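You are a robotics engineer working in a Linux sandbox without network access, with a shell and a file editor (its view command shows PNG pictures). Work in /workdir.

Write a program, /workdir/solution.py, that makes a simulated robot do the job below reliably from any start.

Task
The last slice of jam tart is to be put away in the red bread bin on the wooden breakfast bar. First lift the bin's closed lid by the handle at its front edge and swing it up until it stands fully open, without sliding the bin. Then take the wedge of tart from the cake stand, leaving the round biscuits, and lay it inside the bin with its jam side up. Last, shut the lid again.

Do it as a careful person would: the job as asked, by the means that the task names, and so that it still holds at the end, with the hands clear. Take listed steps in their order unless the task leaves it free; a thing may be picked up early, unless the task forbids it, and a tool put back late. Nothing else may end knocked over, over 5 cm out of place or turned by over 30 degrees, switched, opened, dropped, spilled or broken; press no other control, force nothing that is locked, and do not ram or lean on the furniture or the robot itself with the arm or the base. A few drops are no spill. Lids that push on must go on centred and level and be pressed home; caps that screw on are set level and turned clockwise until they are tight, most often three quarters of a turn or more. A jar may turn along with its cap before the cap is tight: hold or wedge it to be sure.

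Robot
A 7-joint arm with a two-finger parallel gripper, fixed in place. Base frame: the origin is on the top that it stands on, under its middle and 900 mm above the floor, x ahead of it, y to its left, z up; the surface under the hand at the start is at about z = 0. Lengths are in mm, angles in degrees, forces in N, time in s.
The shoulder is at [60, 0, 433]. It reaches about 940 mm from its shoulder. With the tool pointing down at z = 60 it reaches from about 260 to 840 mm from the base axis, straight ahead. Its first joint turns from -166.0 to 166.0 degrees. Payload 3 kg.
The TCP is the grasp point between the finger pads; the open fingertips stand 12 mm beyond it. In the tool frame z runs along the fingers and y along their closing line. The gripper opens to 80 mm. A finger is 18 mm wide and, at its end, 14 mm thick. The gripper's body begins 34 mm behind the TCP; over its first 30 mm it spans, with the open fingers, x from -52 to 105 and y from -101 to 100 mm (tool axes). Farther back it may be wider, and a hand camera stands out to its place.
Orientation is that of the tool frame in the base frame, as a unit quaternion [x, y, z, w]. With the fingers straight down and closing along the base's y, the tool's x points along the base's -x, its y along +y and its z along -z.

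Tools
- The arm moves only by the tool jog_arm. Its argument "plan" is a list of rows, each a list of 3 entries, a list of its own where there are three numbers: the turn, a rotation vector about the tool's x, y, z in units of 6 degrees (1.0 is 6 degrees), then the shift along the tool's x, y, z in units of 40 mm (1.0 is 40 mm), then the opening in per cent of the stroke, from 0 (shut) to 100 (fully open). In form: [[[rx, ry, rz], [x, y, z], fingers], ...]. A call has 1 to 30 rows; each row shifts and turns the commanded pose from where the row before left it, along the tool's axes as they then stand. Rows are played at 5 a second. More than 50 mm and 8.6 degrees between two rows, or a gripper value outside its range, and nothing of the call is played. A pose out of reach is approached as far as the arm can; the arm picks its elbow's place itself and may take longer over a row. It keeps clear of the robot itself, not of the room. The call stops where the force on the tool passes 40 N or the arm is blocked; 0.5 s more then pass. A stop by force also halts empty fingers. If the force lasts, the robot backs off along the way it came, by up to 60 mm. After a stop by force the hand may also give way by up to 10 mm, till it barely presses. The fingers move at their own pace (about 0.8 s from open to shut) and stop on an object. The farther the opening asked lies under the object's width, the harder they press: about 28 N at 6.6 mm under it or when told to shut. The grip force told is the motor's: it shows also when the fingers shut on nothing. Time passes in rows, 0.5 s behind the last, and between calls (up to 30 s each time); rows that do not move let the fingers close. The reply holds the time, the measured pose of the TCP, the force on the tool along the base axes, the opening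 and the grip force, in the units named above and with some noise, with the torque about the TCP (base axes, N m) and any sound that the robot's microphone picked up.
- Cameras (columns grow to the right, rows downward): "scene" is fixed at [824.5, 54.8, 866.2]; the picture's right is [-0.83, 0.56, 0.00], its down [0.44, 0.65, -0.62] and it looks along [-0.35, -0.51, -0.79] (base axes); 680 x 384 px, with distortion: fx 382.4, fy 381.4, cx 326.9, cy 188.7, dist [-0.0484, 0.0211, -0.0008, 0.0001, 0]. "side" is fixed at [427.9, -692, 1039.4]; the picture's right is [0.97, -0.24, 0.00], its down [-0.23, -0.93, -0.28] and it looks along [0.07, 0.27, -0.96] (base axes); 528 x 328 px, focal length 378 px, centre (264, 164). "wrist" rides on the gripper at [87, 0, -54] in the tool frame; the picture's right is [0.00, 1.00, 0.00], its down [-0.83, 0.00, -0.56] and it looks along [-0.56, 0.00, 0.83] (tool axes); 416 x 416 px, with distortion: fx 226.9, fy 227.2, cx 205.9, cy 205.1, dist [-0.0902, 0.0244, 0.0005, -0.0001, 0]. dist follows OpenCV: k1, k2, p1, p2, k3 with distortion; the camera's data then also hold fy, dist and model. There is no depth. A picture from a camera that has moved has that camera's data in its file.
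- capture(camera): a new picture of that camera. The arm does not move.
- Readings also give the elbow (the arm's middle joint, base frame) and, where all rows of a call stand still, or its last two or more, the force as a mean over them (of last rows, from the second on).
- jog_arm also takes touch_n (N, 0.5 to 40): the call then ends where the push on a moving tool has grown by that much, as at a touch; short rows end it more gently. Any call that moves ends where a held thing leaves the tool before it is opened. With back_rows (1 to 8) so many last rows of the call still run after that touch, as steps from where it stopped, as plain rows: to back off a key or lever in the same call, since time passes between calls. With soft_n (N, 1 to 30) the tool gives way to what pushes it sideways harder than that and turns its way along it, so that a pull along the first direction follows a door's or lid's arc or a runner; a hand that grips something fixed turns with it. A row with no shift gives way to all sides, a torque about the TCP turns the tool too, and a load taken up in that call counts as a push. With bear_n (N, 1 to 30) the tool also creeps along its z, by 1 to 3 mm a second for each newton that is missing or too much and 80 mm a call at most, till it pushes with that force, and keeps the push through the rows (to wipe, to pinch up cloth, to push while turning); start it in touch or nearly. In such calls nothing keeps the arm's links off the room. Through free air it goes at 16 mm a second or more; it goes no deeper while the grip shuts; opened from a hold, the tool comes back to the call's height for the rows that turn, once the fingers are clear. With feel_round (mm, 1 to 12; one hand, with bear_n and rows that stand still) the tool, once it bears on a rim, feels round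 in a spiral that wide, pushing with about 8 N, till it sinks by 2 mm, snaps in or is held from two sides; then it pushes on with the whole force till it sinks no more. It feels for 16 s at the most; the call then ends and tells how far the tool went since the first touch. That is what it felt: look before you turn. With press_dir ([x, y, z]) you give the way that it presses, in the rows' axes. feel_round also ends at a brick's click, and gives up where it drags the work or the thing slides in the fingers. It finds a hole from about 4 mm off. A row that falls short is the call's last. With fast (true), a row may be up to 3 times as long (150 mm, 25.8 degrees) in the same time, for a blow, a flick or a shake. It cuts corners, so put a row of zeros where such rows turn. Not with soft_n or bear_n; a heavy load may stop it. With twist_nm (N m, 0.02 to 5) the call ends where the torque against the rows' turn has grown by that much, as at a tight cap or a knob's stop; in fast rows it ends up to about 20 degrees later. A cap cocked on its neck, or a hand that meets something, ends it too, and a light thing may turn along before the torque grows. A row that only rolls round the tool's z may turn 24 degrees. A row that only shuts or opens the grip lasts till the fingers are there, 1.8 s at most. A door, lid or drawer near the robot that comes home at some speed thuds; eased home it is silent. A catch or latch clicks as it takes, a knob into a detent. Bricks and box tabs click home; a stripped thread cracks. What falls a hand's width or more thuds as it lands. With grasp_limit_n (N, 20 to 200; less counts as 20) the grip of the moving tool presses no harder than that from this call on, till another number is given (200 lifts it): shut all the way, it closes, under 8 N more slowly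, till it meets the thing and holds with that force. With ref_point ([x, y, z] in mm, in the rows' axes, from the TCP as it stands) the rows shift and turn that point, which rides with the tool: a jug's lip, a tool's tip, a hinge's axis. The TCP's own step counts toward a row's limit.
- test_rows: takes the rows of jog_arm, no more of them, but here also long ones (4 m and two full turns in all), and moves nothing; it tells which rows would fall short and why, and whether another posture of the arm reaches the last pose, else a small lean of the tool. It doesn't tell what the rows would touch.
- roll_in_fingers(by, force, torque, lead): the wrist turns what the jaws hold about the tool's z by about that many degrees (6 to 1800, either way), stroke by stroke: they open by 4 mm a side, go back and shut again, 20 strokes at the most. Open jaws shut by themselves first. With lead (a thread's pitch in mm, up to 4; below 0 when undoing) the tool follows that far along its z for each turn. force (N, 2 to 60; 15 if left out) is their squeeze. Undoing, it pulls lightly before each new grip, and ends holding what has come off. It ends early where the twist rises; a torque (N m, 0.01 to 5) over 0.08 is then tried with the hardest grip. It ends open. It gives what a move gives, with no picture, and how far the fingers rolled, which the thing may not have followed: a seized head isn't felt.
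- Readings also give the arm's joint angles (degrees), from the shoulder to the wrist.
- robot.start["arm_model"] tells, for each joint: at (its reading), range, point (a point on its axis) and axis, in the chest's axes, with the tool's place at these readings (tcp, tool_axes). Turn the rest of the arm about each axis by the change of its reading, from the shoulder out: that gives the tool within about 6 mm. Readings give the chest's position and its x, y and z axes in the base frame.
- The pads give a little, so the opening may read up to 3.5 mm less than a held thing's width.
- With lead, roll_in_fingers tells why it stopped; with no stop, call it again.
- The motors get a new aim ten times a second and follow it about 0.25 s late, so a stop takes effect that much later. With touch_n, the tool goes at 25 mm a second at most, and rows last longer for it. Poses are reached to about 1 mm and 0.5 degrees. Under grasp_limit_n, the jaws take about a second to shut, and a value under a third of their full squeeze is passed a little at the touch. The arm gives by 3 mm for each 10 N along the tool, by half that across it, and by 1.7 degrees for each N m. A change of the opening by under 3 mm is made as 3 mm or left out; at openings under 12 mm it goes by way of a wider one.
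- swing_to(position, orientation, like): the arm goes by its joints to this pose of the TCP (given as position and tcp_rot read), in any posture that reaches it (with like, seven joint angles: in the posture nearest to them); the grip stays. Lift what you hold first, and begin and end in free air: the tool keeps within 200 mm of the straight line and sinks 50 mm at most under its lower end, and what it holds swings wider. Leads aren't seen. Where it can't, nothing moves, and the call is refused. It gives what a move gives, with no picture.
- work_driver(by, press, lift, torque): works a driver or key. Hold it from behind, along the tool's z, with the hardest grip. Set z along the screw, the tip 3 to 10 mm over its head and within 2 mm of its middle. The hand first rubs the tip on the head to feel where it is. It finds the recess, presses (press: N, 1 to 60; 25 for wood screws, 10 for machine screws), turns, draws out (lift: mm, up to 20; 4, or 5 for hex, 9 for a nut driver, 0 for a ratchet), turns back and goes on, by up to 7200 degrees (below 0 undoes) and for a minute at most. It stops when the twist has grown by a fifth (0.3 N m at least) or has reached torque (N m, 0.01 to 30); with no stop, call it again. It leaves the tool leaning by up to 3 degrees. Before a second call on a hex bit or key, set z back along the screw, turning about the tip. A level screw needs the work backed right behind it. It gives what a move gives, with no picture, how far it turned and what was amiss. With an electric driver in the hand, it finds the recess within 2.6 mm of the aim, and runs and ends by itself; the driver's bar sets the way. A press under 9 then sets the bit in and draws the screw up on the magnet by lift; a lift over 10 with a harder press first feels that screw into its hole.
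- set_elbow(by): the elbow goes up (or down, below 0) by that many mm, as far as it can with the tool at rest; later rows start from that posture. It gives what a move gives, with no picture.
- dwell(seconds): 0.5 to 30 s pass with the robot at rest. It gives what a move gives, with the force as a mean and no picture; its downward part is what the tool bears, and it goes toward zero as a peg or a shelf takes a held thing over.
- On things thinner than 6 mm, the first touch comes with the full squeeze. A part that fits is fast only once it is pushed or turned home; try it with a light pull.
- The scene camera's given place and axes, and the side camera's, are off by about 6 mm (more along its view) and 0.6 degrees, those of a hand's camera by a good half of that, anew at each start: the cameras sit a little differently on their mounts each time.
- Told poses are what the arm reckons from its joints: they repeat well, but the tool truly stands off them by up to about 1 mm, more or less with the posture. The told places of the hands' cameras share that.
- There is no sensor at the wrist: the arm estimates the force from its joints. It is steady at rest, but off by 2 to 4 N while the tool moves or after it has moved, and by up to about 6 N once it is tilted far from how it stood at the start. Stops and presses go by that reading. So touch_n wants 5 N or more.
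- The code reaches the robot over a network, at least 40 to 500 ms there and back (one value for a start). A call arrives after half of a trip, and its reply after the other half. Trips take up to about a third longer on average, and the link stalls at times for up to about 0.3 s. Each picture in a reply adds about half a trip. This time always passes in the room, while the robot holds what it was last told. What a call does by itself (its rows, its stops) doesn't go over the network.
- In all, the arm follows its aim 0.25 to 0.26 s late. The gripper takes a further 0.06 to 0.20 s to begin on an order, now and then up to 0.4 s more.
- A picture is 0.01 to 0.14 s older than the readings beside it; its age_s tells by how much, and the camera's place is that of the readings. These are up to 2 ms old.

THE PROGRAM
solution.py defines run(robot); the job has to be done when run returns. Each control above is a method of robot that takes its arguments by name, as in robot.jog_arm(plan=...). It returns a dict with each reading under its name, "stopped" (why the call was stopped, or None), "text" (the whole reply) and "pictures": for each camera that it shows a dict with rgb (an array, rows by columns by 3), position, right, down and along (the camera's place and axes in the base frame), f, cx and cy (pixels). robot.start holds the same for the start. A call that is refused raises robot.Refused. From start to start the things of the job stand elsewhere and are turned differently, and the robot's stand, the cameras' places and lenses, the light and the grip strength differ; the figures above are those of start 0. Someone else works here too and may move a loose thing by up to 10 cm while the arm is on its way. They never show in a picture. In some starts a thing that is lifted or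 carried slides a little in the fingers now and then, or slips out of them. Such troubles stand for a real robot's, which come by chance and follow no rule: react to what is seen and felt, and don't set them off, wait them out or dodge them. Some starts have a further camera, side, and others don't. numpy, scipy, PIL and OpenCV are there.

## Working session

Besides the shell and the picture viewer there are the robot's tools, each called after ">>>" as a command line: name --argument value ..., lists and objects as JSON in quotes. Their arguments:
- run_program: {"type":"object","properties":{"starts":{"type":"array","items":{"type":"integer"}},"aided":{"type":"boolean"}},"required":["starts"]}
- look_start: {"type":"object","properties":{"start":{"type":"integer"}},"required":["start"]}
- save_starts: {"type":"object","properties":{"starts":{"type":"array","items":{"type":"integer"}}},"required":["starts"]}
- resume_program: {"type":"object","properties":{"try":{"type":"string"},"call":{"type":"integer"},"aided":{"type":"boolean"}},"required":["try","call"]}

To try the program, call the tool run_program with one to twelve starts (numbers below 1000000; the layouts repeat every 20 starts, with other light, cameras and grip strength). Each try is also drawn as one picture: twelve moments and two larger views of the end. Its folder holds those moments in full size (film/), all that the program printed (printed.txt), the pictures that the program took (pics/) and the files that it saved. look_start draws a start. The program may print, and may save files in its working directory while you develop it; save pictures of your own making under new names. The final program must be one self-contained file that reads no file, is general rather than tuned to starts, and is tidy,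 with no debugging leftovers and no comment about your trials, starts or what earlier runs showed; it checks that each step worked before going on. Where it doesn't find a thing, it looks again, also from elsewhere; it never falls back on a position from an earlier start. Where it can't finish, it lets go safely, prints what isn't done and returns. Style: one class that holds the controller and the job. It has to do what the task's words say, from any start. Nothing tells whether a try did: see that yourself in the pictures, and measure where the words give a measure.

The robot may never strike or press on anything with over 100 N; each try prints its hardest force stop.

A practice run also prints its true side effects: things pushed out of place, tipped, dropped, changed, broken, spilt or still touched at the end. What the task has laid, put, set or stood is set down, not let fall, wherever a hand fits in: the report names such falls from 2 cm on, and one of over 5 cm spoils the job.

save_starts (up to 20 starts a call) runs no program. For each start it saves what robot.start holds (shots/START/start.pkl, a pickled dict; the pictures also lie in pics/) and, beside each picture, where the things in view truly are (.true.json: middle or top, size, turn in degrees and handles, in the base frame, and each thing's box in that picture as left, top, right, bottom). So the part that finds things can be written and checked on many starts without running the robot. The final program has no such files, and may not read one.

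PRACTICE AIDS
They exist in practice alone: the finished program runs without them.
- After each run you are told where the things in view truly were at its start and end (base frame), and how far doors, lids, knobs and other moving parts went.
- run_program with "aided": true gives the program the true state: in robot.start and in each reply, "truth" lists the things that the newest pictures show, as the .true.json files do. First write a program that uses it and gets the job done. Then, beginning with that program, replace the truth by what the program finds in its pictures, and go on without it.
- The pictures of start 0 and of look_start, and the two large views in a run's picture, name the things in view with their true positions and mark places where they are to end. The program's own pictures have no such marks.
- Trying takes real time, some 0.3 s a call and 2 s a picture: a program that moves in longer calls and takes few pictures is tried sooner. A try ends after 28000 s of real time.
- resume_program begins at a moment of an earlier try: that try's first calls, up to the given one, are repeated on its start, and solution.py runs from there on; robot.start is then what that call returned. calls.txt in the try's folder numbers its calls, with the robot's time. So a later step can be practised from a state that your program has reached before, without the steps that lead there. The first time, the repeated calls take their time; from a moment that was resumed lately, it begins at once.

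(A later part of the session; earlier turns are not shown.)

```bash
cd /workdir && cat src/a_head.py src/b_ctl.py
```

```text
"""Put the slice of jam tart away in the bread bin: open the lid, lay the tart in, shut the lid.

Lengths are in mm, forces in N; angles are in degrees except for joint vectors (radians).
"""
import itertools

import cv2
import numpy as np
from scipy import ndimage
from scipy.spatial import ConvexHull
from scipy.spatial.transform import Rotation

UP = np.array([0.0, 0.0, 1.0])

# The bin. Its own frame: origin under the middle of the hinge at z = 0, x out through the front,
# y along the hinge, z up. The lid's angle is 0 when shut.
BAR_Z = 20.0
HINGE_Z = 30.0
BIN_RADIUS = 175.5
BIN_BACK = -87.0
BIN_HALF = 190.0
BIN_INNER_HALF = 179.0
LID_RADIUS = 169.2
HANDLE_RADIUS = 205.5
HANDLE_ANGLE = 12.0
HANDLE_HALF = 55.0
LETTERS_ANGLE = 33.5
LID_OPEN = 78.0

# The cake stand and the tart. The tart's own frame: origin in the middle of its length on its
# underside, x from the tip to the crust, z up.
STAND_RADIUS = 150.0
PLATE_RADIUS = 146.0
GOLD_RING = 142.5
BISCUIT_RING = 118.0        # the biscuits lie within it
GREEN_RING = 96.0
STAND_Z = 100.0
TART_OUTLINE = np.array([[-54.0, 0, 0], [50, 28.5, 0], [54, 0, 0], [50, -28.5, 0]])
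TART_TOP = 15.8
TART_THICK = 17.0
TART_CELL = 2.0             # the grid that it is searched for on
# The edges that it can come to stand on: the bearing of each one's normal, and its distance from the origin.
TART_EDGES = [(105, 16.7), (-105, 16.7), (22, 51.8), (-17, 50.7)]
LYING_FLAT = (8, 8, 0.5, 0.1, 0.1, 8)       # how far a fit may move it: along and about x, y and z
LYING_ANYHOW = (8, 8, 8, 8, 8, 8)
BALANCE = 13.0              # the slice hangs level when it is pinched at this x
SQUASH = 2.4                # how far under its width the fingers shut on it
LIGHT_PINCH = 0.8           # the least force that carries it
FIRM_PINCH = 1.0            # and that turns it over
TART_STIFFNESS = 0.8        # N for each mm
BESIDE_PINCH = np.array(list(itertools.product(range(-15, 26, 2), range(28, 57, 2), [6])))
# Ways to grip it: (cost, flip, lean), see tart_grip.
TART_GRIPS = [(0, 1, 0), (0.3, 1, 12), (0.3, -1, 0), (0.8, -1, -12), (1.5, -1, 12), (1.5, 1, -12),
              (8, -1, 32), (8, 1, -32)]
# Where it may be laid, in the bin's frame: (cost, heading, x).
PLACES = [*itertools.product([0], (0, 30, -30, 60, -60, 180), (45, 65, 85)),
          *itertools.product([0], (120, -120, 150, -150), (65, 85, 105))]
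CARRY_Z = 56.0
# How it may pass the bin's side wall, best low and wide: (cost, x, z, share of its turn that is made by then).
PASSES = [(0, 245, CARRY_Z, 0), (0.3, 290, CARRY_Z, 0.5), (1, 285, 120, 0.6), (1.5, 285, 120, 0),
          (4, 245, 120, 0.5), (4.5, 245, 120, 0), (8, 195, 160, 0.5), (10, 145, 195, 0.5)]
# Where a fallen slice is looked for: x and y in the bin's frame, with y counted toward the stand.
SEARCH_ON_BAR = [(90, 0), (230, 200), (240, 420), (200, -150)]
SEARCH_ON_COUNTER = [(310, 0), (370, 220), (370, 440)]
# Where it can't be taken up, it is pushed with the shut fingers, or pinched at its origin and dragged.
RAKE_LEANS = (0, 25, -25, -40, -50)
DRAG_LEANS = (38, 44, 50)
PUSH_GAP = 6.0              # the shut fingers come down this far from it
SWIVEL_TOUCH = -32.0        # pushed sideways at this x,
SWIVEL_PIVOT = 35.0         # it turns about this one
STAGES = np.arange(1, 4) / 3
# A slice that has fallen on its face is turned over in the bin's mouth, pinched near its crust.
TURN_PLACES = [(heading, 132 + abs(heading) / 4) for heading in range(-60, 61, 15)]
TURN_PINCH = 30.0
TURN_GRIPS = [(0, -52), (3, -45), (8, -40)]       # (cost, lean)
TURN_X = 193.0              # where it hangs while it is rolled

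# The gripper, in the tool frame; a finger's y counts from its pad's face.
PAD_HALF = 9.0
TIP_LENGTH = 12.0
HANDLE_OPENING = 24.0
PAD_EDGES = np.array([[(8.3, 3.5, 12), (8.3, 8.3, 12)], [(8.3, 9.3, 11), (8.3, 9.3, -2.4)],
                      [(6.8, 7.9, -3.4), (-6.8, 7.9, -3.4)], [(-8.3, 6.9, -3.4), (-8.3, 3, -3.4)]])
FINGER_PARTS = [np.array(list(itertools.product((-9, 9), (-0.5, 14), (-4, 12)))),
                np.array([(x, y, z) for x in (-10, 10)
                          for y, z in ((7, -3), (17, -3), (9, -36), (34, -36), (34, -24))])]
SHUT_FINGERS = np.array(list(itertools.product((-9, 9), (-16, 16), range(-12, 13, 4))))
OPEN_TIPS = np.array([[0, -47.0, 3], [0, 47, 3]])
PAD_CORNER = (-8.3, 0, -3.4)
PALM_EDGE = (18.0, 0, -34)
# Shifts of the hand's camera on its mount that are tried, in its own axes.
MOUNT_SHIFTS = np.array(list(itertools.product(range(-14, 15), range(-14, 15), range(-18, 19, 3))), float)
FAINT_EDGE = 0.02

# The arm as balls: (joints that carry it, joint point that it hangs from, offset at zero angles, radius).
ARM_BALLS = [(3, 3, (0, 55, 0), 60), (4, 3, (0, -55, 0), 60), (4, 3, (-82, 0, 70), 60),
             (5, 4, (0, 0, -240), 58), (5, 4, (0, 40, -170), 52), (5, 4, (0, 80, -90), 40),
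             (5, 4, (0, 80, 0), 52), (5, 4, (0, 20, 0), 52), (6, 4, (-44, 0, 0), 50),
             (6, 4, (-88, 0, -30), 47), (6, 4, (-88, 0, 0), 48), (6, 4, (-88, 0, 30), 47),
             (6, 4, (-88, 0, 55), 46), (6, 4, (-88, 0, 80), 46)]
# The hand as balls in the tool frame: x, y, z, radius.
HAND_BALLS = np.array(
    [(x, y, -42, 8) for x in (-13, 13) for y in np.linspace(-93, 93, 9)]
    + [(x, y, z, 8) for x in (-24, 24) for y in (-94, -47, 0, 47, 94) for z in (-66, -92)]
    + [(x, y, -135, 12) for x in (-26, 26) for y in (-88, 88)]
    + [(-40, 0, -57, 17), (-40, 0, -80, 17), (94, 0, -63, 22), (60, 0, -88, 10)], float)
CLEAR_X = 340.0             # the counter is bare up to here in the bin's frame, and round a fallen tart
CLUTTER_Z = 310.0           # things on it stay under this height
BAR_CLUTTER_Z = 200.0       # those on the bar, past the stand, under this one
LAMP_Z = 870.0              # lamps hang over this one
# The robot's own stand: the plate as a box, the camera pole as a place and a radius.
ROBOT_PLATE = np.array([[-205.0, -135, 0], [155, 220, 100]])
ROBOT_POLE = (np.array([-160.0, 180]), 26.0)
JOINT_PLAY = np.radians([[6], [-6]])        # kept from the joints' stops in passing
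JOINT_SWEEP = np.array([1, 1, 1, 0.8, 0.5, 0.5, 0.2])       # how far each joint moves the hand, against the first
# Joint ranges within which the arm is folded close to its column.
FOLDED = np.radians([[60, -92, -20, 150, -70, 90, -60], [158, -70, 50, 166, 30, 134, 90]])


# ---------------------------------------------------------------- poses

def turn(axis, degrees):
    return Rotation.from_rotvec(np.radians(degrees) * np.asarray(axis, float)).as_matrix()


def pose(position, axes=np.eye(3)):
    matrix = np.eye(4)
    matrix[:3, :3], matrix[:3, 3] = axes, position
    return matrix


def flat_pose(x, y, z, yaw):
    return pose((x, y, z), turn(UP, yaw))


def turned_about(point, axis, degrees):
    axes = turn(axis, degrees)
    return pose(point - axes @ point, axes)


def yaw_of(frame):
    return np.degrees(np.arctan2(frame[1, 0], frame[0, 0]))


def wrap(degrees):
    return (degrees + 180.0) % 360.0 - 180.0


def apply(frame, points):
    return np.asarray(points, float) @ frame[:3, :3].T + frame[:3, 3]


def local(frame, points):
    return (np.asarray(points, float) - frame[:3, 3]) @ frame[:3, :3]


def shifted(frame, by):
    return pose(frame[:3, 3] + by, frame[:3, :3])


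def backed(frame, by):
    return shifted(frame, -by * frame[:3, 2])


def between(a, b, count):
    """`count` poses in even steps from a (left out) to b."""
    spin = Rotation.from_matrix(a[:3, :3].T @ b[:3, :3]).as_rotvec()
    shares = np.arange(1, count + 1)[:, None] / count
    steps = np.tile(np.eye(4), (count, 1, 1))
    steps[:, :3, :3] = a[:3, :3] @ Rotation.from_rotvec(shares * spin).as_matrix()
    steps[:, :3, 3] = a[:3, 3] + shares * (b[:3, 3] - a[:3, 3])
    return list(steps)


def apart(a, b):
    """Distance and angle between two poses."""
    cosine = (np.trace(a[:3, :3].T @ b[:3, :3]) - 1) / 2
    return np.linalg.norm(a[:3, 3] - b[:3, 3]), np.degrees(np.arccos(np.clip(cosine, -1, 1)))


def has_moved(now, before):
    distance, angle = apart(now, before)
    return distance > 15 or angle > 12


def handle_point(lid, along=0.0):
    angle = np.radians(HANDLE_ANGLE + lid)
    return np.array([HANDLE_RADIUS * np.cos(angle), along, HINGE_Z + HANDLE_RADIUS * np.sin(angle)])


def handle_grip(hold, lid):
    """The tool's pose on the handle, in the bin's frame. A hold is: the side that the camera is on,
    the tool's slope with the lid shut and open, its slant along the bar and its place on the bar."""
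    side, slope_shut, slope_open, slant, along = hold
    slope = slope_shut + (slope_open - slope_shut) * lid / LID_OPEN
    level = np.array([[0, 0, -1], [side, 0, 0], [0, -side, 0]], float)
    axes = turn((0, -1, 0), slope) @ level @ turn((0, 1, 0), slant)
    return backed(pose(handle_point(lid, along), axes), 2.0)


def tart_grip(flip, lean, pinch):
    """The tool's pose on the tart, in the tart's frame, with the pads' edges at x = `pinch`. The camera
    is at the tip's end unless `flip` is -1; a positive lean points the fingers toward the crust."""
    axes = turn((0, -1, 0), lean) @ np.diag([-flip, flip, -1.0])
    cos, sin = np.cos(np.radians(lean)), np.sin(np.radians(lean))
    height = 1.5 + TIP_LENGTH * cos + PAD_HALF * abs(sin)
    contact = 7.0 + abs(lean) / 8
    return pose((pinch - PAD_HALF / cos - (height - contact) * sin / cos, 0, height), axes)


def push_lines(tart):
    """Ways to push the slice straight or to swivel it by its tip. Each is a frame whose x is the line of the push,
    and the slice's motions in stages for pushes of several lengths."""
    pivot = apply(tart, (SWIVEL_PIVOT, 0, 0))
    for bearing in range(0, 360, 15):
        line = flat_pose(*apply(tart, (BALANCE, 0, 0)), yaw_of(tart) + bearing)
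        yield line, np.array([[pose(by * line[:3, 0]) for by in length * STAGES] for length in (40, 75, 110)])
    for side in (1, -1):
        line = flat_pose(*apply(tart, (SWIVEL_TOUCH, 0, 0)), yaw_of(tart) + 80 * side)
        yield line, np.array([[turned_about(pivot, UP, -side * by) for by in angle * STAGES] for angle in (30, 55, 80)])


def push_holds(rim):
    """The costs and the tool poses of the places from which the shut fingers push a slice with this rim along x."""
    costs, holds = [], []
    for yaw, lean, aside in itertools.product(range(0, 360, 30), RAKE_LEANS, (0, 12, -12)):
        hand = flat_pose(0, 0, 2, yaw) @ tart_grip(1, lean, 0)
        tips = apply(hand, SHUT_FINGERS)
        near = np.abs(rim[:, 1] - aside) < 24
        back = rim[near, 0].min() - tips[tips[:, 2] < TART_THICK + 3, 0].max() - PUSH_GAP
        costs.append(5 * (1 + hand[2, 2]) + abs(aside) / 3)
        holds.append(shifted(hand, (back, aside - hand[1, 3], 0)))
    return np.array(costs), np.array(holds)


def sliding_paths(holds, gap, motions):
    """For each hold, the tool's way in, across the gap, along with the slice's motions, and out again."""
    sliding = [apply(motion, holds[:, :3, 3] + gap) for motion in motions]
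    eased, back = apply(motions[-1], holds[:, :3, 3]), -holds[:, :3, 2]
    paths = np.repeat(holds[:, None], len(motions) + 5, axis=1)
    paths[:, :2, :3, 3] += np.stack([95 * back, 35 * back], 1)
    paths[:, 3:, :3, 3] = np.stack([*sliding, eased + 35 * back, eased + 95 * back], 1)
    return paths


def drags(tart):
    """Ways to drag the slice, which the shutting fingers may turn a little. Each is (motions, costs, tool paths)."""
    for skew, bearing, length in itertools.product((0, 12, -12, 24, -24), range(130, 231, 25), (50, 90)):
        held, way = tart @ flat_pose(0, 0, 1, skew), turn(UP, yaw_of(tart) + skew + bearing)[:, 0]
        moves = np.array([pose(by * way) for by in length * STAGES])
        paths = sliding_paths(np.array([held @ tart_grip(-1, lean, 0) for lean in DRAG_LEANS]), 0, moves)
        yield moves @ held @ np.linalg.inv(tart), 15 + abs(skew) / 8 + abs(bearing - 180) / 25, paths


def through(marks, counts):
    """Rows that lead through the marks, with so many even steps from each to the next."""
    legs = [np.linspace(a, b, count + 1)[1:] for a, b, count in zip(marks, marks[1:], counts)]
    return np.vstack([marks[0], *legs])


def turn_path(grip, way, away, pivot=None):
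    """The tool's way, in the tart's frame, that turns the slice over. As the pads rise it pivots between
    them, by `pivot` or else till it hangs from them. Shifted by `away`, it is rolled half round, set on
    its tip and laid down."""
    full = np.degrees(np.arccos(-grip[0, 2]))
    lack = 0.0 if pivot is None else max(full - pivot, 0.0)
    out = lack / 160
    marks = [(0, 0, 0, 0, 0), (50, full, 0, 0.05, 0), (90, full, 0, 1, 9), (90, full, 180, 0.7, 9),
             (68, full, 180, 0, 14), (68 + lack, full - lack, 180, out, 1 + 0.3 * max(lack - 22, 0)),
             (52, full, 180, out, -1), (22, full + 36, 180, out, 0)]
    return np.array([pose(share * away + lift * UP) @ turned_about(TART_OUTLINE[0], (0, -1, 0), slope)
                     @ turned_about(TART_THICK / 2 * UP, (way, 0, 0), roll)
                     @ turned_about(apply(grip, PAD_CORNER), (0, 1, 0), angle) @ grip
                     for slope, angle, roll, share, lift in through(marks, (4, 3, 6, 2, 1, 3, 2))])


def tart_width(x):
    return 35.5 + 0.536 * x


# ---------------------------------------------------------------- the arm's kinematics, for many postures at once

def arm_chain(model, chest):
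    """The joints' points and axes and the tool's pose at zero angles, and the joints' ranges."""
    axes = np.array(model["axis"], float)
    given = dict(points=np.array(model["point"]) + chest, axes=axes / np.linalg.norm(axes, axis=1)[:, None],
                 tool=pose(np.array(model["tcp"]) + chest, np.array(model["tool_axes"]).T))
    tool, points, axes, _ = forward(given, -np.radians([model["at"]]))
    limits = np.array(model["range"], float).T
    limits[0, 3], limits[1, 5] = 28.0, 140.0        # short of the stretched elbow and of the folded wrist
    return dict(points=points[0], axes=axes[0], tool=tool[0], limits=np.radians(limits))


def forward(chain, q):
    """Tool poses, joint points, joint axes and link motions for the postures q."""
    link = np.tile(np.eye(4), (len(q), 1, 1))
    links, points, axes = [link], [], []
    for point, axis, angle in zip(chain["points"], chain["axes"], q.T):
        points.append(link[:, :3, :3] @ point + link[:, :3, 3])
        axes.append(link[:, :3, :3] @ axis)
        twist = np.zeros((4, 4))
        twist[:3, :3] = np.cross(np.eye(3), axis)
        twist[:3, 3] = np.cross(point, axis)
        angle = angle[:, None, None]
        link = link @ (np.eye(4) + np.sin(angle) * twist + (1 - np.cos(angle)) * (twist @ twist))
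        links.append(link)
    return link @ chain["tool"], np.stack(points, 1), np.stack(axes, 1), links


def inverse(chain, q, goals, rounds):
    """Damped least-norm steps from q to the goals. Returns the postures and how far they miss."""
    lever = 300.0
    for left in range(rounds, -1, -1):
        tool, points, axes, _ = forward(chain, q)
        spin = Rotation.from_matrix(goals[:, :3, :3] @ tool[:, :3, :3].transpose(0, 2, 1)).as_rotvec()
        error = np.hstack([(goals[:, :3, 3] - tool[:, :3, 3]) / lever, spin])
        if not left:
            return q, lever * np.linalg.norm(error, axis=1)
        columns = np.concatenate([np.cross(axes, tool[:, None, :3, 3] - points) / lever, axes], axis=2)
        normal = columns.transpose(0, 2, 1) @ columns + 0.002 * np.eye(6)
        step = (columns @ np.linalg.solve(normal, error[:, :, None]))[:, :, 0]
        step /= np.maximum(1.0, np.abs(step).max(axis=1, keepdims=True) / 0.5)
        q = np.clip(q + step, *chain["limits"])


def arm_balls(chain, links):
    centres = [links[carried][:, :3, :3] @ (chain["points"][joint] + offset) + links[carried][:, :3, 3]
               for carried, joint, offset, _ in ARM_BALLS]
    return np.stack(centres, 1), np.array([ball[3] for ball in ARM_BALLS], float)


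def carried(frames, points):
    """Points that ride with each of the frames."""
    return np.einsum("...ij,mj->...mi", frames[..., :3, :3], points) + frames[..., None, :3, 3]


# ---------------------------------------------------------------- distances to the things around

def outside(*excess):
    """Signed distance to a solid, from the amounts by which a point lies beyond each of its bounds."""
    excess = np.stack(np.broadcast_arrays(*excess))
    return np.linalg.norm(np.maximum(excess, 0), axis=0) + np.minimum(excess.max(axis=0), 0)


def rod_distance(points, a, b):
    along = b - a
    share = np.clip(((points - a) * along).sum(-1) / (along * along).sum(-1), 0, 1)
    return np.linalg.norm(points - a - share[..., None] * along, axis=-1)


def bin_distance(points, hollow):
    """Distance to the bin, in its frame: as a solid, or as walls with the lid and handle up."""
    x, y, height = points[..., 0], np.abs(points[..., 1]), points[..., 2] - HINGE_Z
    rim = np.hypot(np.maximum(x, 0), np.maximum(height, 0)) - BIN_RADIUS
    solid = outside(rim, BIN_BACK - x, y - BIN_HALF)
    if not hollow:
        return solid
    roof = outside(x - 38, y - BIN_HALF, BIN_BACK - x, 160 - height, height - BIN_RADIUS)
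    handle = outside(np.abs(x) - 5, y - HANDLE_HALF - 5, 160 - height, height - HANDLE_RADIUS - 5)
    walls = np.maximum(solid, np.minimum(BIN_INNER_HALF - y, x - BIN_BACK - 10))
    return np.minimum(walls, np.minimum(roof, handle))


def stand_distance(points, stand, top):
    """Distance to the stand's thin plate, and to its middle from the foot up to the height `top`."""
    radius, z = np.linalg.norm(points[..., :2] - stand[:2], axis=-1), points[..., 2]
    return np.minimum(outside(radius - PLATE_RADIUS, np.abs(z - STAND_Z) - 8), outside(radius - BISCUIT_RING, z - top))


def robot_distance(points, chain):
    """Distance to the robot's plate, pole and column."""
    low, high = ROBOT_PLATE
    shoulder = chain["points"][0]
    plate = outside(*np.moveaxis(np.maximum(low - points, points - high), -1, 0))
    pole = np.linalg.norm(points[..., :2] - ROBOT_POLE[0], axis=-1) - ROBOT_POLE[1]
    girth = np.interp(points[..., 2], (100, 240, 340, 400), (100, 70, 75, 125))
    column = rod_distance(points, shoulder * (1, 1, 0), shoulder - 60 * UP) - girth
    return np.minimum(plate, np.minimum(pole, column))


def shortfall(room, wanted):
    """A cost that is 0 with the wanted room and grows steeply as the room runs out."""
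    lack = np.clip(1 - room / wanted, 0, None)
    return 10 * lack ** 2 + 1000 * (room < 0.1 * wanted)


class TartJob:
    """The robot's controller and the job."""

    def __init__(self, robot):
        self.robot = robot
        self.chain = arm_chain(robot.start["arm_model"], np.array(robot.start["chest position"]))
        self.note(robot.start)
        self.opening = 80.0
        self.cameras = list(robot.start["pictures"])
        self.camera = np.linalg.inv(self.tool) @ view_of(robot.start["pictures"]["wrist"])["eye"]
        self.mount = np.eye(4)      # from the hand camera's given pose to its true one
        self.pad_views, self.pad_scores = [], 0.0
        self.bin, self.bin_views, self.lid = None, [], 0.0
        self.stand, self.bar = None, None
        self.tart, self.jam_up = None, True
        self.balance, self.squash = BALANCE, SQUASH
        self.chance = np.random.default_rng(0)

    # ------------------------------------------------------------ moving

    def note(self, reply):
        """Takes in the readings of a reply."""
        self.tool = pose(reply["position"], Rotation.from_quat(reply["tcp_rot"]).as_matrix())
        self.aim = self.tool
        self.q = np.radians(reply["joint angles"])
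        self.gap, self.squeeze = reply["finger_gap"], reply["finger_force"]
        self.stopped = reply.get("stopped")

    def row(self, a, b):
        move = np.linalg.inv(a) @ b
        spin = Rotation.from_matrix(move[:3, :3]).as_rotvec(degrees=True)
        return [(spin / 6).tolist(), (move[:3, 3] / 40).tolist(), float(np.clip(self.opening / 0.8, 0, 100))]

    def glide(self, goals, step=30.0, spin=6.0, held=False, **how):
        """Moves the tool through the poses by rows of at most `step` and `spin`. False if it was stopped.
        While the hand is `held` by something, the rows go on from the last aim, not from the reading."""
        poses = [self.aim if held else self.tool]
        for goal in goals:
            distance, angle = apart(poses[-1], goal)
            poses += between(poses[-1], goal, int(np.ceil(max(distance / step, angle / spin, 1e-6))))
        if "touch_n" in how and not held:
            poses += poses[-1:] * 2     # such a call returns at once, so let the arm catch up in it
        for first in range(1, len(poses), 30):
            part = [self.aim if held else self.tool] + poses[first:first + 30]
            self.note(self.robot.jog_arm(plan=[self.row(a, b) for a, b in zip(part, part[1:])], **how))
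            if self.stopped:
                return False
            self.aim = part[-1]
        distance, angle = apart(self.tool, poses[-1])
        return distance < 12 and angle < 4

    def remaining(self, goals):
        """The goals that still lie ahead after a stop on the way through them."""
        nearest = int(np.argmin([apart(self.tool, goal)[0] for goal in goals]))
        if nearest + 1 < len(goals):
            nearest += apart(self.tool, goals[nearest + 1])[0] <= apart(goals[nearest], goals[nearest + 1])[0]
        return goals[nearest:]

    def feel(self, goals, step, touch, held=False):
        """Moves gently through the poses. A touch is tried again; False if the tool then gets no farther."""
        for attempt in range(6):
            before = self.tool
            if self.glide(goals, step=step, held=held, touch_n=touch):
                return True
            if apart(self.tool, goals[-1])[0] < 0.7:
                return True
            if attempt and apart(self.tool, before)[0] < 2.5:
                break
            goals = self.remaining(goals)
        return False

    def fingers(self, opening):
        """Opens or shuts the fingers with the arm at rest."""
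        aim, self.opening = self.aim, opening
        self.note(self.robot.jog_arm(plan=[self.row(aim, aim)]))
        if not self.stopped:
            self.aim = aim

    def wait(self, seconds):
        aim = self.aim
        self.note(self.robot.dwell(seconds=seconds))
        self.aim = aim

    def swing(self, marks):
        """Goes by the joints through the postures. False if the arm doesn't get to the last one."""
        for a, b in zip(marks, marks[1:]):
            for q in np.linspace(a, b, 1 + int(np.ceil(np.abs(b - a).max() / np.radians(50))))[1:]:
                tool = forward(self.chain, q[None])[0][0]
                try:
                    self.note(self.robot.swing_to(position=tool[:3, 3].tolist(), like=np.degrees(q).tolist(),
                                                  orientation=Rotation.from_matrix(tool[:3, :3]).as_quat().tolist()))
                except self.robot.Refused:
                    return False
                if self.stopped:
                    return False
        return True

    def in_reach(self, goals):
        """Asks the robot whether it can take the tool through these poses from where it is."""
        poses = [self.tool] + list(goals)
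        reply = self.robot.test_rows(plan=[self.row(a, b) for a, b in zip(poses, poses[1:])])
        return "every row is in reach" in reply["text"]

    def take_up(self, options, hollow=False):
        """Goes to the start of the best option that the arm can follow to its end, and returns its choice.
        Options that no plain way leads to are tried last, by a detour."""
        best = []
        for choice, postures in self.rank(options, hollow):
            if len(best) < 6 and all(np.abs(postures[0] - other[0]).max() >= 0.3 for _, other in best):
                best.append((choice, postures))
        for find_way in (self.transit, self.detour):
            barred = []
            for choice, postures in best:
                marks, path = find_way(postures[0], self.lid > LID_OPEN - 5), forward(self.chain, postures)[0]
                if marks is None:
                    barred.append((choice, postures))
                elif self.swing(marks) and (len(path) == 1 or self.in_reach(path[1:])):
                    return choice
            best = barred
        return None
```

```bash
cd /workdir && cat src/c_plan.py
```

```text
    # ------------------------------------------------------------ planning

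    def room(self, points, hollow):
        """Distance from each point to the nearest thing. Unknown things are under CLUTTER_Z or over LAMP_Z."""
        rooms = [robot_distance(points, self.chain), LAMP_Z - points[..., 2]]
        if self.bin is None:
            rooms.append(points[..., 2] - CLUTTER_Z)
        else:
            at_bin = local(self.bin, points)
            out, _, ground = (0, 0, BAR_Z) if self.tart is None else local(self.bin, self.tart[:3, 3])
            clear, ground = max(CLEAR_X, out + 125), min(ground, BAR_Z)
            rooms += [bin_distance(at_bin, hollow),
                      points[..., 2] - np.interp(at_bin[..., 0], (clear, max(clear + 60, 560)), (ground, CLUTTER_Z))]
            if self.stand is not None:
                beyond = np.abs(at_bin[..., 1]) - abs(local(self.bin, self.stand)[1]) - STAND_RADIUS
                beyond = np.minimum(beyond, CLEAR_X - at_bin[..., 0])
                rooms.append(points[..., 2] - np.interp(beyond, (0, 80), (ground, BAR_CLUTTER_Z)))
        if self.stand is not None:
            rooms.append(stand_distance(points, self.stand, STAND_Z + 22))
        return np.min(rooms, axis=0)

    def hand_room(self, tools, hollow):
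        return (self.room(carried(tools, HAND_BALLS[:, :3]), hollow) - HAND_BALLS[:, 3]).min(-1)

    def open_hand_room(self, tools, hollow):
        return np.minimum(self.hand_room(tools, hollow), self.room(carried(tools, OPEN_TIPS), hollow).min(-1) - 12)

    def arm_room(self, q, hollow):
        """For each posture, how far the arm stays from things, and the hand from the upper arm."""
        tool, points, _, links = forward(self.chain, q)
        centres, radii = arm_balls(self.chain, links)
        to_upper_arm = rod_distance(carried(tool, HAND_BALLS[:, :3]), points[:, :1], points[:, 2:3]).min(-1) - 80
        return np.minimum((self.room(centres, hollow) - radii).min(-1), to_upper_arm)

    def posture_cost(self, q, hollow):
        """Cost of each posture for the arm's nearness to things, to itself and to its joints' stops."""
        low, high = self.chain["limits"]
        play = np.degrees(np.minimum(q - low, high - q).min(-1))
        return shortfall(self.arm_room(q, hollow), 35.0) + shortfall(play, 20.0)

    def seeds(self, goals):
        """Postures to start the search for each goal from: the present one and five swings of the elbow."""
        wrist = goals[:, :3, 3] - 207 * goals[:, :3, 2] - self.chain["points"][0]
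        bearing = np.arctan2(wrist[:, 1], wrist[:, 0])
        seeds = [np.tile(self.q, (len(goals), 1))]
        for swing in (0, -35, 35, -75, 75):
            q = np.tile(np.radians([swing, 20, -swing, 110, 0, 50, 0]), (len(goals), 1))
            q[:, 0] += bearing
            roll = forward(self.chain, q)[0][:, :3, :3].transpose(0, 2, 1) @ goals[:, :3, :3]
            roll = np.arctan2(roll[:, 1, 0] - roll[:, 0, 1], roll[:, 0, 0] + roll[:, 1, 1])
            middle = self.chain["limits"][:, 6].mean()
            q[:, 6] = middle + np.radians(wrap(np.degrees(roll - middle)))
            seeds.append(np.clip(q, *self.chain["limits"]))
        return np.stack(seeds, 1)

    def rank(self, options, hollow=False, from_here=False):
        """Sorts options, each (choice, cost, tool path), by how well the arm can follow their paths.
        Returns the feasible ones as (choice, postures along the path), best first."""
        if not options:
            return []
        paths = np.array([option[2] for option in options])
        cost = np.array([option[1] for option in options]) + shortfall(self.hand_room(paths, hollow).min(-1), 14.0)
        which = np.argsort(cost)[:400]
        seeds = self.seeds(paths[which, 0])[:, :1 if from_here else None]
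        which = np.repeat(which, seeds.shape[1])
        q, miss = inverse(self.chain, seeds.reshape(-1, 7), paths[which, 0], 20)
        cost = cost[which] + 0.25 * np.abs(q - self.q).sum(-1) + 1000 * (miss > 1)
        postures, worst = q[:, None], self.posture_cost(q, hollow)
        for step in range(1, paths.shape[1]):
            alive = cost + worst < 1000
            which, cost, worst, postures = which[alive], cost[alive], worst[alive], postures[alive]
            if not len(which):
                return []
            q, miss = inverse(self.chain, postures[:, -1], paths[which, step], 4)
            leap = np.clip(np.abs(q - postures[:, -1]).max(-1) - 0.45, 0, None)
            worst = np.maximum(worst, self.posture_cost(q, hollow) + 20 * leap + 1000 * (miss > 1.5))
            postures = np.concatenate([postures, q[:, None]], axis=1)
        cost += worst
        return [(options[which[i]][0], postures[i]) for i in np.argsort(cost) if cost[i] < 1000]

    def lid_options(self, start, end):
        """Ways to hold the handle while the lid goes from one angle to another."""
        options = []
        for hold in itertools.product((1, -1), (44, 49, 54), (48, 56, 68, 82), (0, -12, 12, -24, 24, -36, 36),
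                                      (0, -25, 25)):
            _, slope_shut, slope_open, slant, along = hold
            arc = [self.bin @ handle_grip(hold, lid) for lid in np.linspace(start, end, 7)]
            path = [backed(arc[0], 130), backed(arc[0], 60)] + arc + [backed(arc[-1], 45), backed(arc[-1], 90)]
            cost = (slant / 20) ** 2 + abs(along) / 50 + abs(slope_open - slope_shut) / 60
            options.append((hold, cost, path))
        return options

    def carry_path(self, tart, grip, route):
        """The tool's way with the tart from where it lies to the bin's floor. A route is: how far the
        tart is turned, how deep in the bin it is laid, and how it passes the bin's side wall."""
        spin, depth, out, height, early = route
        x, y, z = local(self.bin, tart[:3, 3])
        if abs(y) > BIN_INNER_HALF:
            side = np.clip(y, -BIN_HALF - 25, BIN_HALF + 25)
            corners = [(out, side, height, early), (0.75 * out + 30, side / 4, max(1.35 * height - 95, CARRY_Z), 1)]
        elif early:
            out, side = 150, np.sign(local(self.bin, self.stand)[1])
            corners = [(np.clip(x, 200, 240), 70 * side, CARRY_Z, early), (out, 30 * side, CARRY_Z, 1)]
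        else:
            out = max(x, min(80 + 2 * abs(spin), 190))
            corners = [(out, 0.7 * y, CARRY_Z, 0), (out, 0, CARRY_Z, 1)]
        marks = [(x, y, max(z + 20, HINGE_Z + 16), 0), *corners, (min(out, depth + 50), 0, CARRY_Z, 1),
                 (depth, 0, HINGE_Z + 14, 1), (depth, 0, HINGE_Z, 1)]
        return [tart @ grip] + [flat_pose(*apply(self.bin, mark[:3]), yaw_of(tart) + spin * mark[3]) @ grip
                                for mark in through(marks, (5, 4, 3, 2, 1))]

    def over(self, tart, grip, height):
        """A pose on the way down to a grip on the tart. That way comes from its narrow end, so that the
        fingers need little room beside it, and in the bin from under the roof's edge."""
        tool = tart @ shifted(grip, (-0.45 * min(height, 23), 0, 0))
        inside = self.support(tool[:3, 3]) == HINGE_Z
        return shifted(tool, height * UP + inside * max(height - 23, 0) * self.bin[:3, 0])

    def carry_options(self, tart, places):
        """Ways to take the tart and to lay it in the bin at one of the places."""
        grips = [(cost, tart_grip(flip, lean, self.balance)) for cost, flip, lean in TART_GRIPS]
        options = []
        for (cost, heading, depth), (toll, *passing) in itertools.product(places, PASSES):
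            route = (wrap(yaw_of(self.bin) + heading - yaw_of(tart)), depth, *passing)
            way = np.array(self.carry_path(tart, np.eye(4), route))
            body = carried(way[2:], TART_OUTLINE)
            at_bin = local(self.bin, body)
            room = min(bin_distance(at_bin, True).min(), stand_distance(body, self.stand, STAND_Z + 8).min())
            cost += toll + shortfall(room, 12.0) + abs(route[0]) / 150 + depth / 25
            for grip_cost, grip in grips if cost < 1000 else ():
                path = list(way @ grip)
                path = [self.over(tart, grip, 85)] + path + self.way_out(path)
                options.append(((grip, route), cost + grip_cost, path))
        return options

    def turn_options(self, tart):
        """Ways to turn over a tart that lies at this pose in the bin."""
        tip = local(self.bin, apply(tart, TART_OUTLINE[0]))
        away, options = (TURN_X - tip[0]) * self.bin[:3, 0] @ tart[:3, :3], []
        for (cost, lean), way in itertools.product(TURN_GRIPS, (1, -1)):
            grip = tart_grip(1, lean, 0)
            grip[0, 3] += TURN_PINCH - apply(grip, PAD_CORNER)[0]
            path = list(tart @ turn_path(grip, way, away))
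            options.append(((grip, way, away), cost, [self.over(tart, grip, 85), *path, backed(path[-1], 70)]))
        return options

    def turning_places(self):
        """Places at which the arm can turn the tart over and, as a last resort, one to take a new grip at."""
        options = [((heading, depth), cost, path) for heading, depth in TURN_PLACES
                   for _, cost, path in self.turn_options(self.bin @ flat_pose(depth, 0, HINGE_Z, heading))]
        places = dict.fromkeys(place for place, _ in self.rank(options, hollow=True))
        return [(3 * order, *place) for order, place in enumerate(places)] + [(40, 180, 115)]

    def low_room(self, points):
        """Distance from each point to what is in the way of a sliding thing: walls, the bin's sill, the bar's edge."""
        at_bin = local(self.bin, points)
        x, y, z = np.moveaxis(at_bin, -1, 0)
        rooms = [bin_distance(at_bin, True), outside(x - LID_RADIUS, np.abs(y) - BIN_HALF, z - HINGE_Z),
                 robot_distance(points, self.chain)]
        if self.bar is not None:
            rooms.append(outside(local(self.bar, points)[..., 0], z - BAR_Z))
        return np.min(rooms, axis=0)

    def finger_cost(self, paths):
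        """Cost of each path for the shut fingers' nearness to walls and steps."""
        return shortfall(self.low_room(carried(paths, SHUT_FINGERS) + 5 * UP).min(axis=(-2, -1)) - 3, 5.0)

    def place_cost(self, tart):
        """How bad a place is to take the tart up from: for want of room, or for being far from the bin's mouth."""
        middle = apply(tart, (BALANCE, 0, 0))
        tart, (x, y, _) = upright(tart, self.support(middle)), local(self.bin, middle)
        grips = TART_GRIPS + [(25, -1, lean) for lean in DRAG_LEANS]
        tools = np.array([[backed(tart @ tart_grip(flip, lean, BALANCE), by) for by in (0, 40, 85)]
                          for _, flip, lean in grips])
        hand = np.minimum(self.hand_room(tools, True).min(-1), 30) - [cost for cost, _, _ in grips]
        blocked = self.low_room(apply(tart, [BESIDE_PINCH, BESIDE_PINCH * (1, -1, 1)])) < 0
        astray = max(x - CLEAR_X + 20, min(abs(y), BIN_HALF + 40) - x, 0)
        return abs(y) / 20 + astray / 2 + 200 * blocked.mean() - hand.max()

    def pushes(self, tart, rim):
        """Ways to push the tart, each (motions, costs, tool paths). The fingers keep to the level they start over."""
        for line, lengths in push_lines(tart):
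            costs, holds = push_holds(local(line, rim))
            holds = line @ holds
            levels = self.support(holds[:, :3, 3])
            holds[:, 2, 3] += levels - line[2, 3]
            touched = rim[np.linalg.norm(rim[:, :2] - holds[:, None, :2, 3], axis=-1).argmin(axis=1)]
            costs += 1000 * (levels > touched[:, 2])
            for motions in lengths:
                yield motions, costs, sliding_paths(holds, PUSH_GAP * line[:3, 0], motions)

    def rake_options(self, tart):
        """Ways to slide the tart to where it can be taken up. Their costs vary a little at random,
        so that one that has failed is not tried over and over."""
        rim = apply(tart, through([*TART_OUTLINE, TART_OUTLINE[0]], (12, 3, 3, 12)) + 8 * UP)
        tightness, options = max(8 - self.low_room(rim).min(), 0), []
        for dragged, ways in ((False, self.pushes(tart, rim)), (True, drags(tart))):
            for motions, tolls, paths in ways:
                scraping = shortfall(self.low_room(carried(motions, rim)).min() + tightness, 8.0)
                outcome = self.place_cost(motions[-1] @ tart) + self.chance.uniform(0, 8)
                costs = tolls + self.finger_cost(paths) + scraping + outcome
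                options += [((list(path), dragged), cost, path) for path, cost in zip(paths, costs) if cost < 900]
        return options

    def tip_options(self, tart):
        """Ways to tip a tart that stands on an edge onto its base, with the shut fingers high on its face."""
        corners, way = apply(tart, TART_OUTLINE), 0.35 * UP - tart[:3, 2] * (1, 1, 0)
        end = (apply(tart, (BALANCE, 0, 0)) + corners[corners[:, 2].argmax()]) / 2 + 9 * UP
        options = []
        for yaw, lean in itertools.product(range(0, 360, 30), RAKE_LEANS):
            last = flat_pose(*end, yaw) @ tart_grip(1, lean, PAD_HALF)
            first = shifted(last, -45 * way)
            path = [backed(shifted(first, 40 * UP), 70), first, last, shifted(last, 40 * UP)]
            if last[:2, 2] @ way[:2] > -0.1:
                options.append((path, 5 * (1 + last[2, 2]) + self.finger_cost(np.array(path)), path))
        return options

    @staticmethod
    def way_out(path):
        """The open hand's way back from the end of a carry, over the tart."""
        return [shifted(path[-1], 20 * UP), shifted(path[-4], 10 * UP), shifted(path[-7], 15 * UP)]

    def view_options(self, target, distance, facing=None):
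        """Poses from which the hand's camera sees the target above the fingers, best along `facing`."""
        options = []
        for yaw, tilt, reach in itertools.product(range(0, 360, 30), (-20, 0, 15, 30), (1.0, 0.85, 1.2)):
            axes = turn(UP, yaw) @ turn((0, -1, 0), tilt) @ np.diag([-1.0, 1, -1])
            sight = axes @ (-0.34, 0, 0.94)
            tool = pose(target - reach * distance * sight - axes @ self.camera[:3, 3], axes)
            cost = 5 * abs(reach - 1) + 4 * np.linalg.norm(sight - (-UP if facing is None else facing))
            options.append((tool, cost + shortfall(self.hand_room(tool, False), 80.0), [tool]))
        return options

    def transit(self, goal, hollow):
        """Postures that lead to the goal posture, clear of everything, or None."""
        ends = np.array([self.q, goal])
        vias, easy = [ends], dict(self.chain, limits=self.chain["limits"] + JOINT_PLAY)
        for rise in (70, 150, 260):
            tools = forward(self.chain, vias[-1])[0]
            spoke = (tools[:, :3, 3] - self.chain["points"][0]) * (1, 1, 0)
            tools[:, :3, 3] += 0.25 * spoke * (480 / np.linalg.norm(spoke, axis=1, keepdims=True) - 1) * (rise > 70)
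            tools[:, 2, 3] = forward(self.chain, ends)[0][:, 2, 3] + rise
            vias.append(inverse(easy, vias[-1], tools, 12)[0])
        best, best_cost = None, 1000.0
        for up, down in itertools.product(range(4), repeat=2):
            marks = [via[0] for via in vias[:up + 1]] + [via[1] for via in vias[down::-1]]
            q = np.vstack([np.linspace(a, b, 3 + int(np.abs(b - a).max() / 0.06)) for a, b in zip(marks, marks[1:])])
            tools = forward(self.chain, q)[0]
            off_ends = np.linalg.norm(tools[:, None, :3, 3] - tools[[0, -1], :3, 3], axis=-1).min(-1)
            under_way, cost = np.abs(q - ends[:, None]).max(-1).min(0) > 0.05, 0.6 * (up + down)
            for room, plenty in ((self.open_hand_room(tools, hollow), 60), (self.arm_room(q, hollow), 35)):
                wanted = np.minimum(max(min(room[0], room[-1]), 1.0) + 0.3 * off_ends, plenty)
                cost += shortfall(room, wanted)[under_way].max(initial=0)
            if cost < best_cost:
                best, best_cost = marks, cost
        return best

    def clear_share(self, starts, aims, hollow):
        """The share of each straight move by the joints that can be made without losing room that is scarce."""
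        q = np.linspace(starts, aims, 41).reshape(-1, 7)
        room = np.minimum(self.open_hand_room(forward(self.chain, q)[0], hollow) - 15, self.arm_room(q, hollow))
        return np.cumprod(np.diff(np.minimum(room, 35).reshape(41, -1), axis=0) >= 0, axis=0).mean(axis=0)

    def detour(self, goal, hollow):
        """Postures that lead to the goal where no plain way does, as when the arm lies round the robot's pole,
        or None. Ways are grown from both ends, at random and toward folded postures, until two of them meet."""
        out, back = [[self.q]], [[goal]]
        for _ in range(60):
            folded = self.chance.uniform(*FOLDED, (40, 7))
            near = self.chance.normal(self.chance.choice([self.q, goal], 40), 0.6)
            aims = np.clip(folded + self.chance.random((40, 1)) * (near - folded), *self.chain["limits"] + JOINT_PLAY)
            pairs = zip(self.grow(out, aims, hollow), self.grow(back, aims, hollow))
            joined = [first + second[-2::-1] for first, second in pairs if first and second]
            if joined:
                return min((self.straighten(way, hollow) for way in joined), key=len)
        return None

    def grow(self, ways, aims, hollow):
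        """Branches the nearest of the ways toward each aim. Returns for each aim the way that got there, or None."""
        ends = np.array([way[-1] for way in ways])
        nearest = np.linalg.norm((aims[:, None] - ends) * JOINT_SWEEP, axis=-1).argmin(axis=1)
        shares = self.clear_share(ends[nearest], aims, hollow)
        grown = [ways[i] + [ends[i] + share * (aim - ends[i])] for i, share, aim in zip(nearest, shares, aims)]
        ways.extend(itertools.compress(grown, shares > 0))
        return [way if share == 1 else None for way, share in zip(grown, shares)]

    def straighten(self, way, hollow):
        """The way without the postures that can be passed by."""
        if len(way) < 3:
            return way
        direct = np.flatnonzero(self.clear_share(way[0], np.array(way[1:]), hollow) == 1)
        return way[:1] + self.straighten(way[1 + direct.max(initial=0):], hollow)
```

```bash
cd /workdir && cat src/e_job.py src/y_run.py
```

```text
    # ------------------------------------------------------------ the lid

    def grasp_handle(self, hold):
        """Goes in from the stand-off, aiming anew by each picture, and shuts the fingers on the handle."""
        planned = self.bin @ handle_grip(hold, self.lid)
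        self.opening = HANDLE_OPENING
        for back in (55, 0):
            if not self.see_bin(self.look()):
                return False
            grip = self.bin @ handle_grip(hold, self.lid)
            if apart(grip, planned)[0] > 25:
                return False
            if not (self.glide([backed(grip, back)]) if back else self.feel([grip], 5, 12)):
                return False
        self.wait(0.5)
        self.fingers(0)
        self.wait(0.5)
        return self.has_handle()

    def has_handle(self):
        return 5 < self.gap < 13 and self.squeeze > 8

    def note_lid(self, hold):
        """Takes the lid's angle from where the fingers hold its handle."""
        x, _, z = local(self.bin, apply(self.tool, local(handle_grip(hold, 0), handle_point(0, hold[-1]))))
        self.lid = float(np.clip(np.degrees(np.arctan2(z - HINGE_Z, x)) - HANDLE_ANGLE, 0, LID_OPEN))

    def swing_lid(self, hold, end):
        """Leads the held lid round its hinge, slowly at the last, and eases it against its stop."""
        def grips(angles):
            return [self.bin @ handle_grip(hold, angle) for angle in angles]

        way = np.sign(end - self.lid)
        for short, slow in ((50, False), (30, False), (10, False), (2, True)):
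            if way * (end - self.lid) > short + 1:
                goals = grips(np.linspace(self.lid, end - way * short, 9)[1:])
                arrived = self.feel(goals, 2.5, 10, held=True) if slow else self.glide(goals, held=True)
                self.note_lid(hold)
                if not arrived or not self.has_handle():
                    return
        for _ in range(4):
            before = self.tool
            self.glide(grips([end + 1.5 * way]), step=0.6, held=True, touch_n=6)
            self.note_lid(hold)
            if apart(self.tool, before)[0] < 1 or not self.has_handle():
                return

    def move_lid(self, end):
        """Takes the lid by its handle to the angle `end`. False if it doesn't get there."""
        for _ in range(3):
            hold = self.take_up(self.lid_options(self.lid, end))
            if hold is not None:
                stand_off = self.tool
                try:
                    if self.grasp_handle(hold):
                        self.swing_lid(hold, end)
                        stand_off = backed(self.tool, 90)
                finally:
                    self.fingers(HANDLE_OPENING)
                    self.glide(between(self.tool, stand_off, 4)[:1], step=8)
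                    self.glide([stand_off])
            if hold is None or not self.see_bin(self.look()):
                self.study_bin()
            if self.lid_is(end, 1.5):
                return True
            if end == 0 and self.lid_is(5, 4):
                break
        return False

    # ------------------------------------------------------------ the tart

    def reach_tart(self, grip):
        """Lowers the open fingers round the tart, aiming anew by each picture. False if they don't get there."""
        planned, jam_up = self.tart, self.jam_up
        for height in (50, 23, 0):
            view = self.look()
            if not self.see_tart(view) or self.jam_up != jam_up or has_moved(self.tart, planned):
                return False
            goal = self.over(self.tart, grip, height)
            if height and not self.glide([goal], step=12):
                return False
        if not self.feel([goal], 3, 8):
            barred = apart(self.tool, goal)[0] > 6
            eased = self.glide([shifted(self.tool, UP)])
            if barred and self.lies_on(STAND_Z):
                self.draw_aside(view)
            if barred or not eased:
                return False
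        return self.see_held(np.linalg.inv(self.tool) @ self.tart)[2] > 0.25

    def draw_aside(self, view):
        """Where a finger has come down on a biscuit, slides the tart toward the side where the plate is barer."""
        beside = apply(self.tart, [BESIDE_PINCH, BESIDE_PINCH * (1, -1, 1)])
        left, right = sample(view["light"] - view["tint"], pixels(view, local(view["eye"], beside))).mean(axis=1)
        self.feel([shifted(self.tool, UP + 16 * np.sign(left - right) * self.tart[:3, 1])], 3, 6)

    def pinch_tart(self, opening, enough):
        """Shuts the fingers to the opening and lets them settle; if they hardly press, it tries a little deeper.
        False if nothing is held."""
        opening = round(opening) + 0.1      # the jaws settle best on a whole millimetre
        least = opening - 2
        for _ in range(3):
            self.fingers(opening)
            forces = []
            while len(forces) < 5 or (max(forces[-5:]) > 3 and len(forces) < 16):
                self.wait(0.5)
                forces.append(self.squeeze)
            self.opening = self.gap - 0.3       # any other opening could set the jaws moving again
            force = np.mean(forces[-5:])
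            if force > enough:
                return True
            opening = max(opening - np.ceil((enough + 0.2 - force) / TART_STIFFNESS), least)
            self.fingers(self.opening + 4)
        return False

    def has_tart(self):
        """Whether the fingers still press on it. The grip is so light that one low reading tells nothing."""
        for _ in range(4):
            if self.squeeze > 0.35:
                return True
            self.wait(0.5)
        return False

    def move_held(self, goals, step, **how):
        """Carries the tart through the poses, going on after a light touch or a false alarm of its loss.
        False if it is lost or the hand gets no farther."""
        for _ in range(4):
            arrived = self.glide(goals, step=step, spin=3, **how)
            mild = any(words in (self.stopped or "") for words in ("held thing", "as was asked"))
            if not self.has_tart():
                return False
            if arrived or not mild:
                return arrived
            goals = self.remaining(goals)
        return False

    def take_tart(self, grip, pinch, enough):
        """Goes down to the tart and pinches it at that x. Returns the tool's pose in its frame, or None."""
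        self.opening = tart_width(pinch) + 4.5
        if not self.reach_tart(grip):
            return None
        taken = np.linalg.inv(self.tart) @ self.tool
        opening = tart_width(pinch + taken[0, 3] - grip[0, 3]) - self.squash
        return taken if self.pinch_tart(opening, enough) else None

    def carry_tart(self, path):
        """Lifts the tart, carries it along the path and sets it down. If it hangs badly at first or the way
        is barred, it is put back. False if it doesn't get to the end."""
        taken, sag = np.linalg.inv(path[0]) @ self.tart, 0.0
        for first, last, step in ((1, 2, 4), (2, 7, 12), (7, 11, 12), (11, 16, 12)):
            going = self.move_held([shifted(goal, min(sag, 15) * UP) for goal in path[first:last]], step)
            self.tart = upright(self.tool @ taken, self.support(self.tool[:3, 3]))
            if going and self.jam_up:       # plain pastry doesn't stand out enough from the wood to be judged
                tip, sag, _ = self.see_held(taken)
                if first == 1 and sag > 10:
                    self.balance = np.clip(self.balance + np.clip(tip / 6, -3, 3), BALANCE - 5, BALANCE + 5)
                    going = False
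            if not going:
                self.squash = min(self.squash + 0.2, SQUASH + 0.4)
                if self.has_tart():
                    self.move_held(self.remaining(path[::-1]), 4, touch_n=8)
                return False
        self.move_held(path[-1:], 2.5, touch_n=8)
        return True

    def move_tart(self, places):
        """Takes the tart from where it lies to one of the places in the bin. True if it was set down there."""
        choice = self.take_up(self.carry_options(self.tart, places), hollow=True)
        if choice is None:
            self.rake_tart()
            return False
        grip, route = choice
        taken = self.take_tart(grip, self.balance, LIGHT_PINCH)
        path = None if taken is None else self.carry_path(self.tart, taken, route)
        laid = path is not None and self.carry_tart(path)
        self.fingers(tart_width(self.balance) + 8)
        self.glide(self.way_out(path) if laid else [shifted(self.tool, 30 * UP)], step=12)
        return laid

    def turn_tart(self):
        """Turns the tart over where it lies. False if there is no room for that."""
        choice = self.take_up(self.turn_options(self.tart), hollow=True)
        if choice is None:
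            return False
        grip, way, away = choice
        taken = self.take_tart(grip, TURN_PINCH - 3, FIRM_PINCH)
        if taken is not None:
            path = list(self.tart @ turn_path(taken, way, away))
            if all(self.move_held(path[first:last], 6) for first, last in ((1, 5), (5, 8), (8, 14), (14, 16))):
                pivot = -self.see_held(np.linalg.inv(taken), TURN_PINCH)[0]
                self.feel(list(self.tart @ turn_path(taken, way, away, pivot))[16:], 5, 8)
        self.fingers(75)
        self.glide([backed(self.tool, 70)], step=10)
        return True

    def rake_tart(self):
        """Slides a fallen tart that can't be taken up into the open."""
        if self.support(self.tart[:3, 3]) == STAND_Z:
            return
        choice = self.take_up(self.rake_options(self.tart), hollow=True)
        if choice is None:
            return
        (path, dragged), planned = choice, self.tart
        if self.see_tart(self.look()) and has_moved(self.tart, planned):
            return
        opening = tart_width(0) + 20 if dragged else 4
        self.fingers(opening)
        going = self.feel(path[1:3], 4, 8)
        if going and dragged:
            self.fingers(tart_width(0) + 5)
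            going = self.pinch_tart(tart_width(0) - SQUASH, LIGHT_PINCH) and self.move_held(path[3:-2], 3, touch_n=6)
        elif going:
            going = self.feel(path[3:-2], 3, 6)
        self.fingers(opening)
        self.glide(path[-2:] if going else [backed(self.tool, 25)], step=10)

    def tip_tart(self):
        """Lays a tart that has come to stand on an edge flat again, by a nudge: a slow push only slides it."""
        path = self.take_up(self.tip_options(self.tart), hollow=True)
        if path is None:
            raise RuntimeError("the tart stands on its edge out of the hand's reach")
        self.fingers(4)
        if self.feel(path[1:2], 4, 8):
            self.glide(path[2:3], step=49.5)
        self.glide([shifted(self.tool, 40 * UP)], step=10)
        self.tart = upright(self.tart, self.support(self.tart[:3, 3]))

    def put_tart(self):
        """Brings the tart into the bin, jam up. Wherever it has fallen, it is taken up and set down anew."""
        laid, found = False, []
        for _ in range(14):
            self.find_tart()
            if laid and self.tart_is_inside():
                return
            laid, found = False, found + [self.tart]
            if self.tart[2, 2] < 0.5:
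                self.tip_tart()
            elif len(found) > 2 and max(apart(found[-3], self.tart)) < 4 and not self.lies_on(STAND_Z):
                self.rake_tart()
                found = []
            elif self.jam_up:
                laid = self.move_tart(PLACES)
            elif self.support(self.tart[:3, 3]) != HINGE_Z or not self.turn_tart():
                self.move_tart(self.turning_places())
        self.find_tart()
        if not self.tart_is_inside():
            raise RuntimeError("the tart could not be laid in with its jam side up")

    # ------------------------------------------------------------ the whole job

    def let_go(self):
        """Sets down what the fingers still hold, opens them and draws the hand back."""
        if self.opening < 80 and self.has_tart():
            if not self.has_handle():
                drop = self.tool[2, 3] - TIP_LENGTH - self.support(self.tool[:3, 3])
                self.feel([shifted(self.tool, -drop * UP)], 4, 8)
            self.fingers(self.gap + 14)
            self.feel([backed(self.tool, 60)], 5, 10)

    def run(self):
        steps = ["open the lid", "lay the tart in the bin", "shut the lid"]
        done = 0
        try:
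            self.survey(with_stand=True)
            self.study_bin()
            for _ in range(2):
                done = 0
                if not self.move_lid(LID_OPEN):
                    raise RuntimeError("the lid does not stand fully open")
                done = 1
                self.put_tart()
                done = 2
                shut = self.move_lid(0.0)
                self.tart = None
                view = self.study_bin()
                if shut and self.lid_is(0, 1.5) and not self.see_tart(view):
                    print("Done: the tart lies in the bin and the lid is shut.")
                    return
            raise RuntimeError("the lid is not shut over the tart")
        except (RuntimeError, self.robot.Refused) as trouble:
            print(f"Not done: {', '.join(steps[done:])} ({trouble}).")
            self.let_go()


def run(robot):
    TartJob(robot).run()
```

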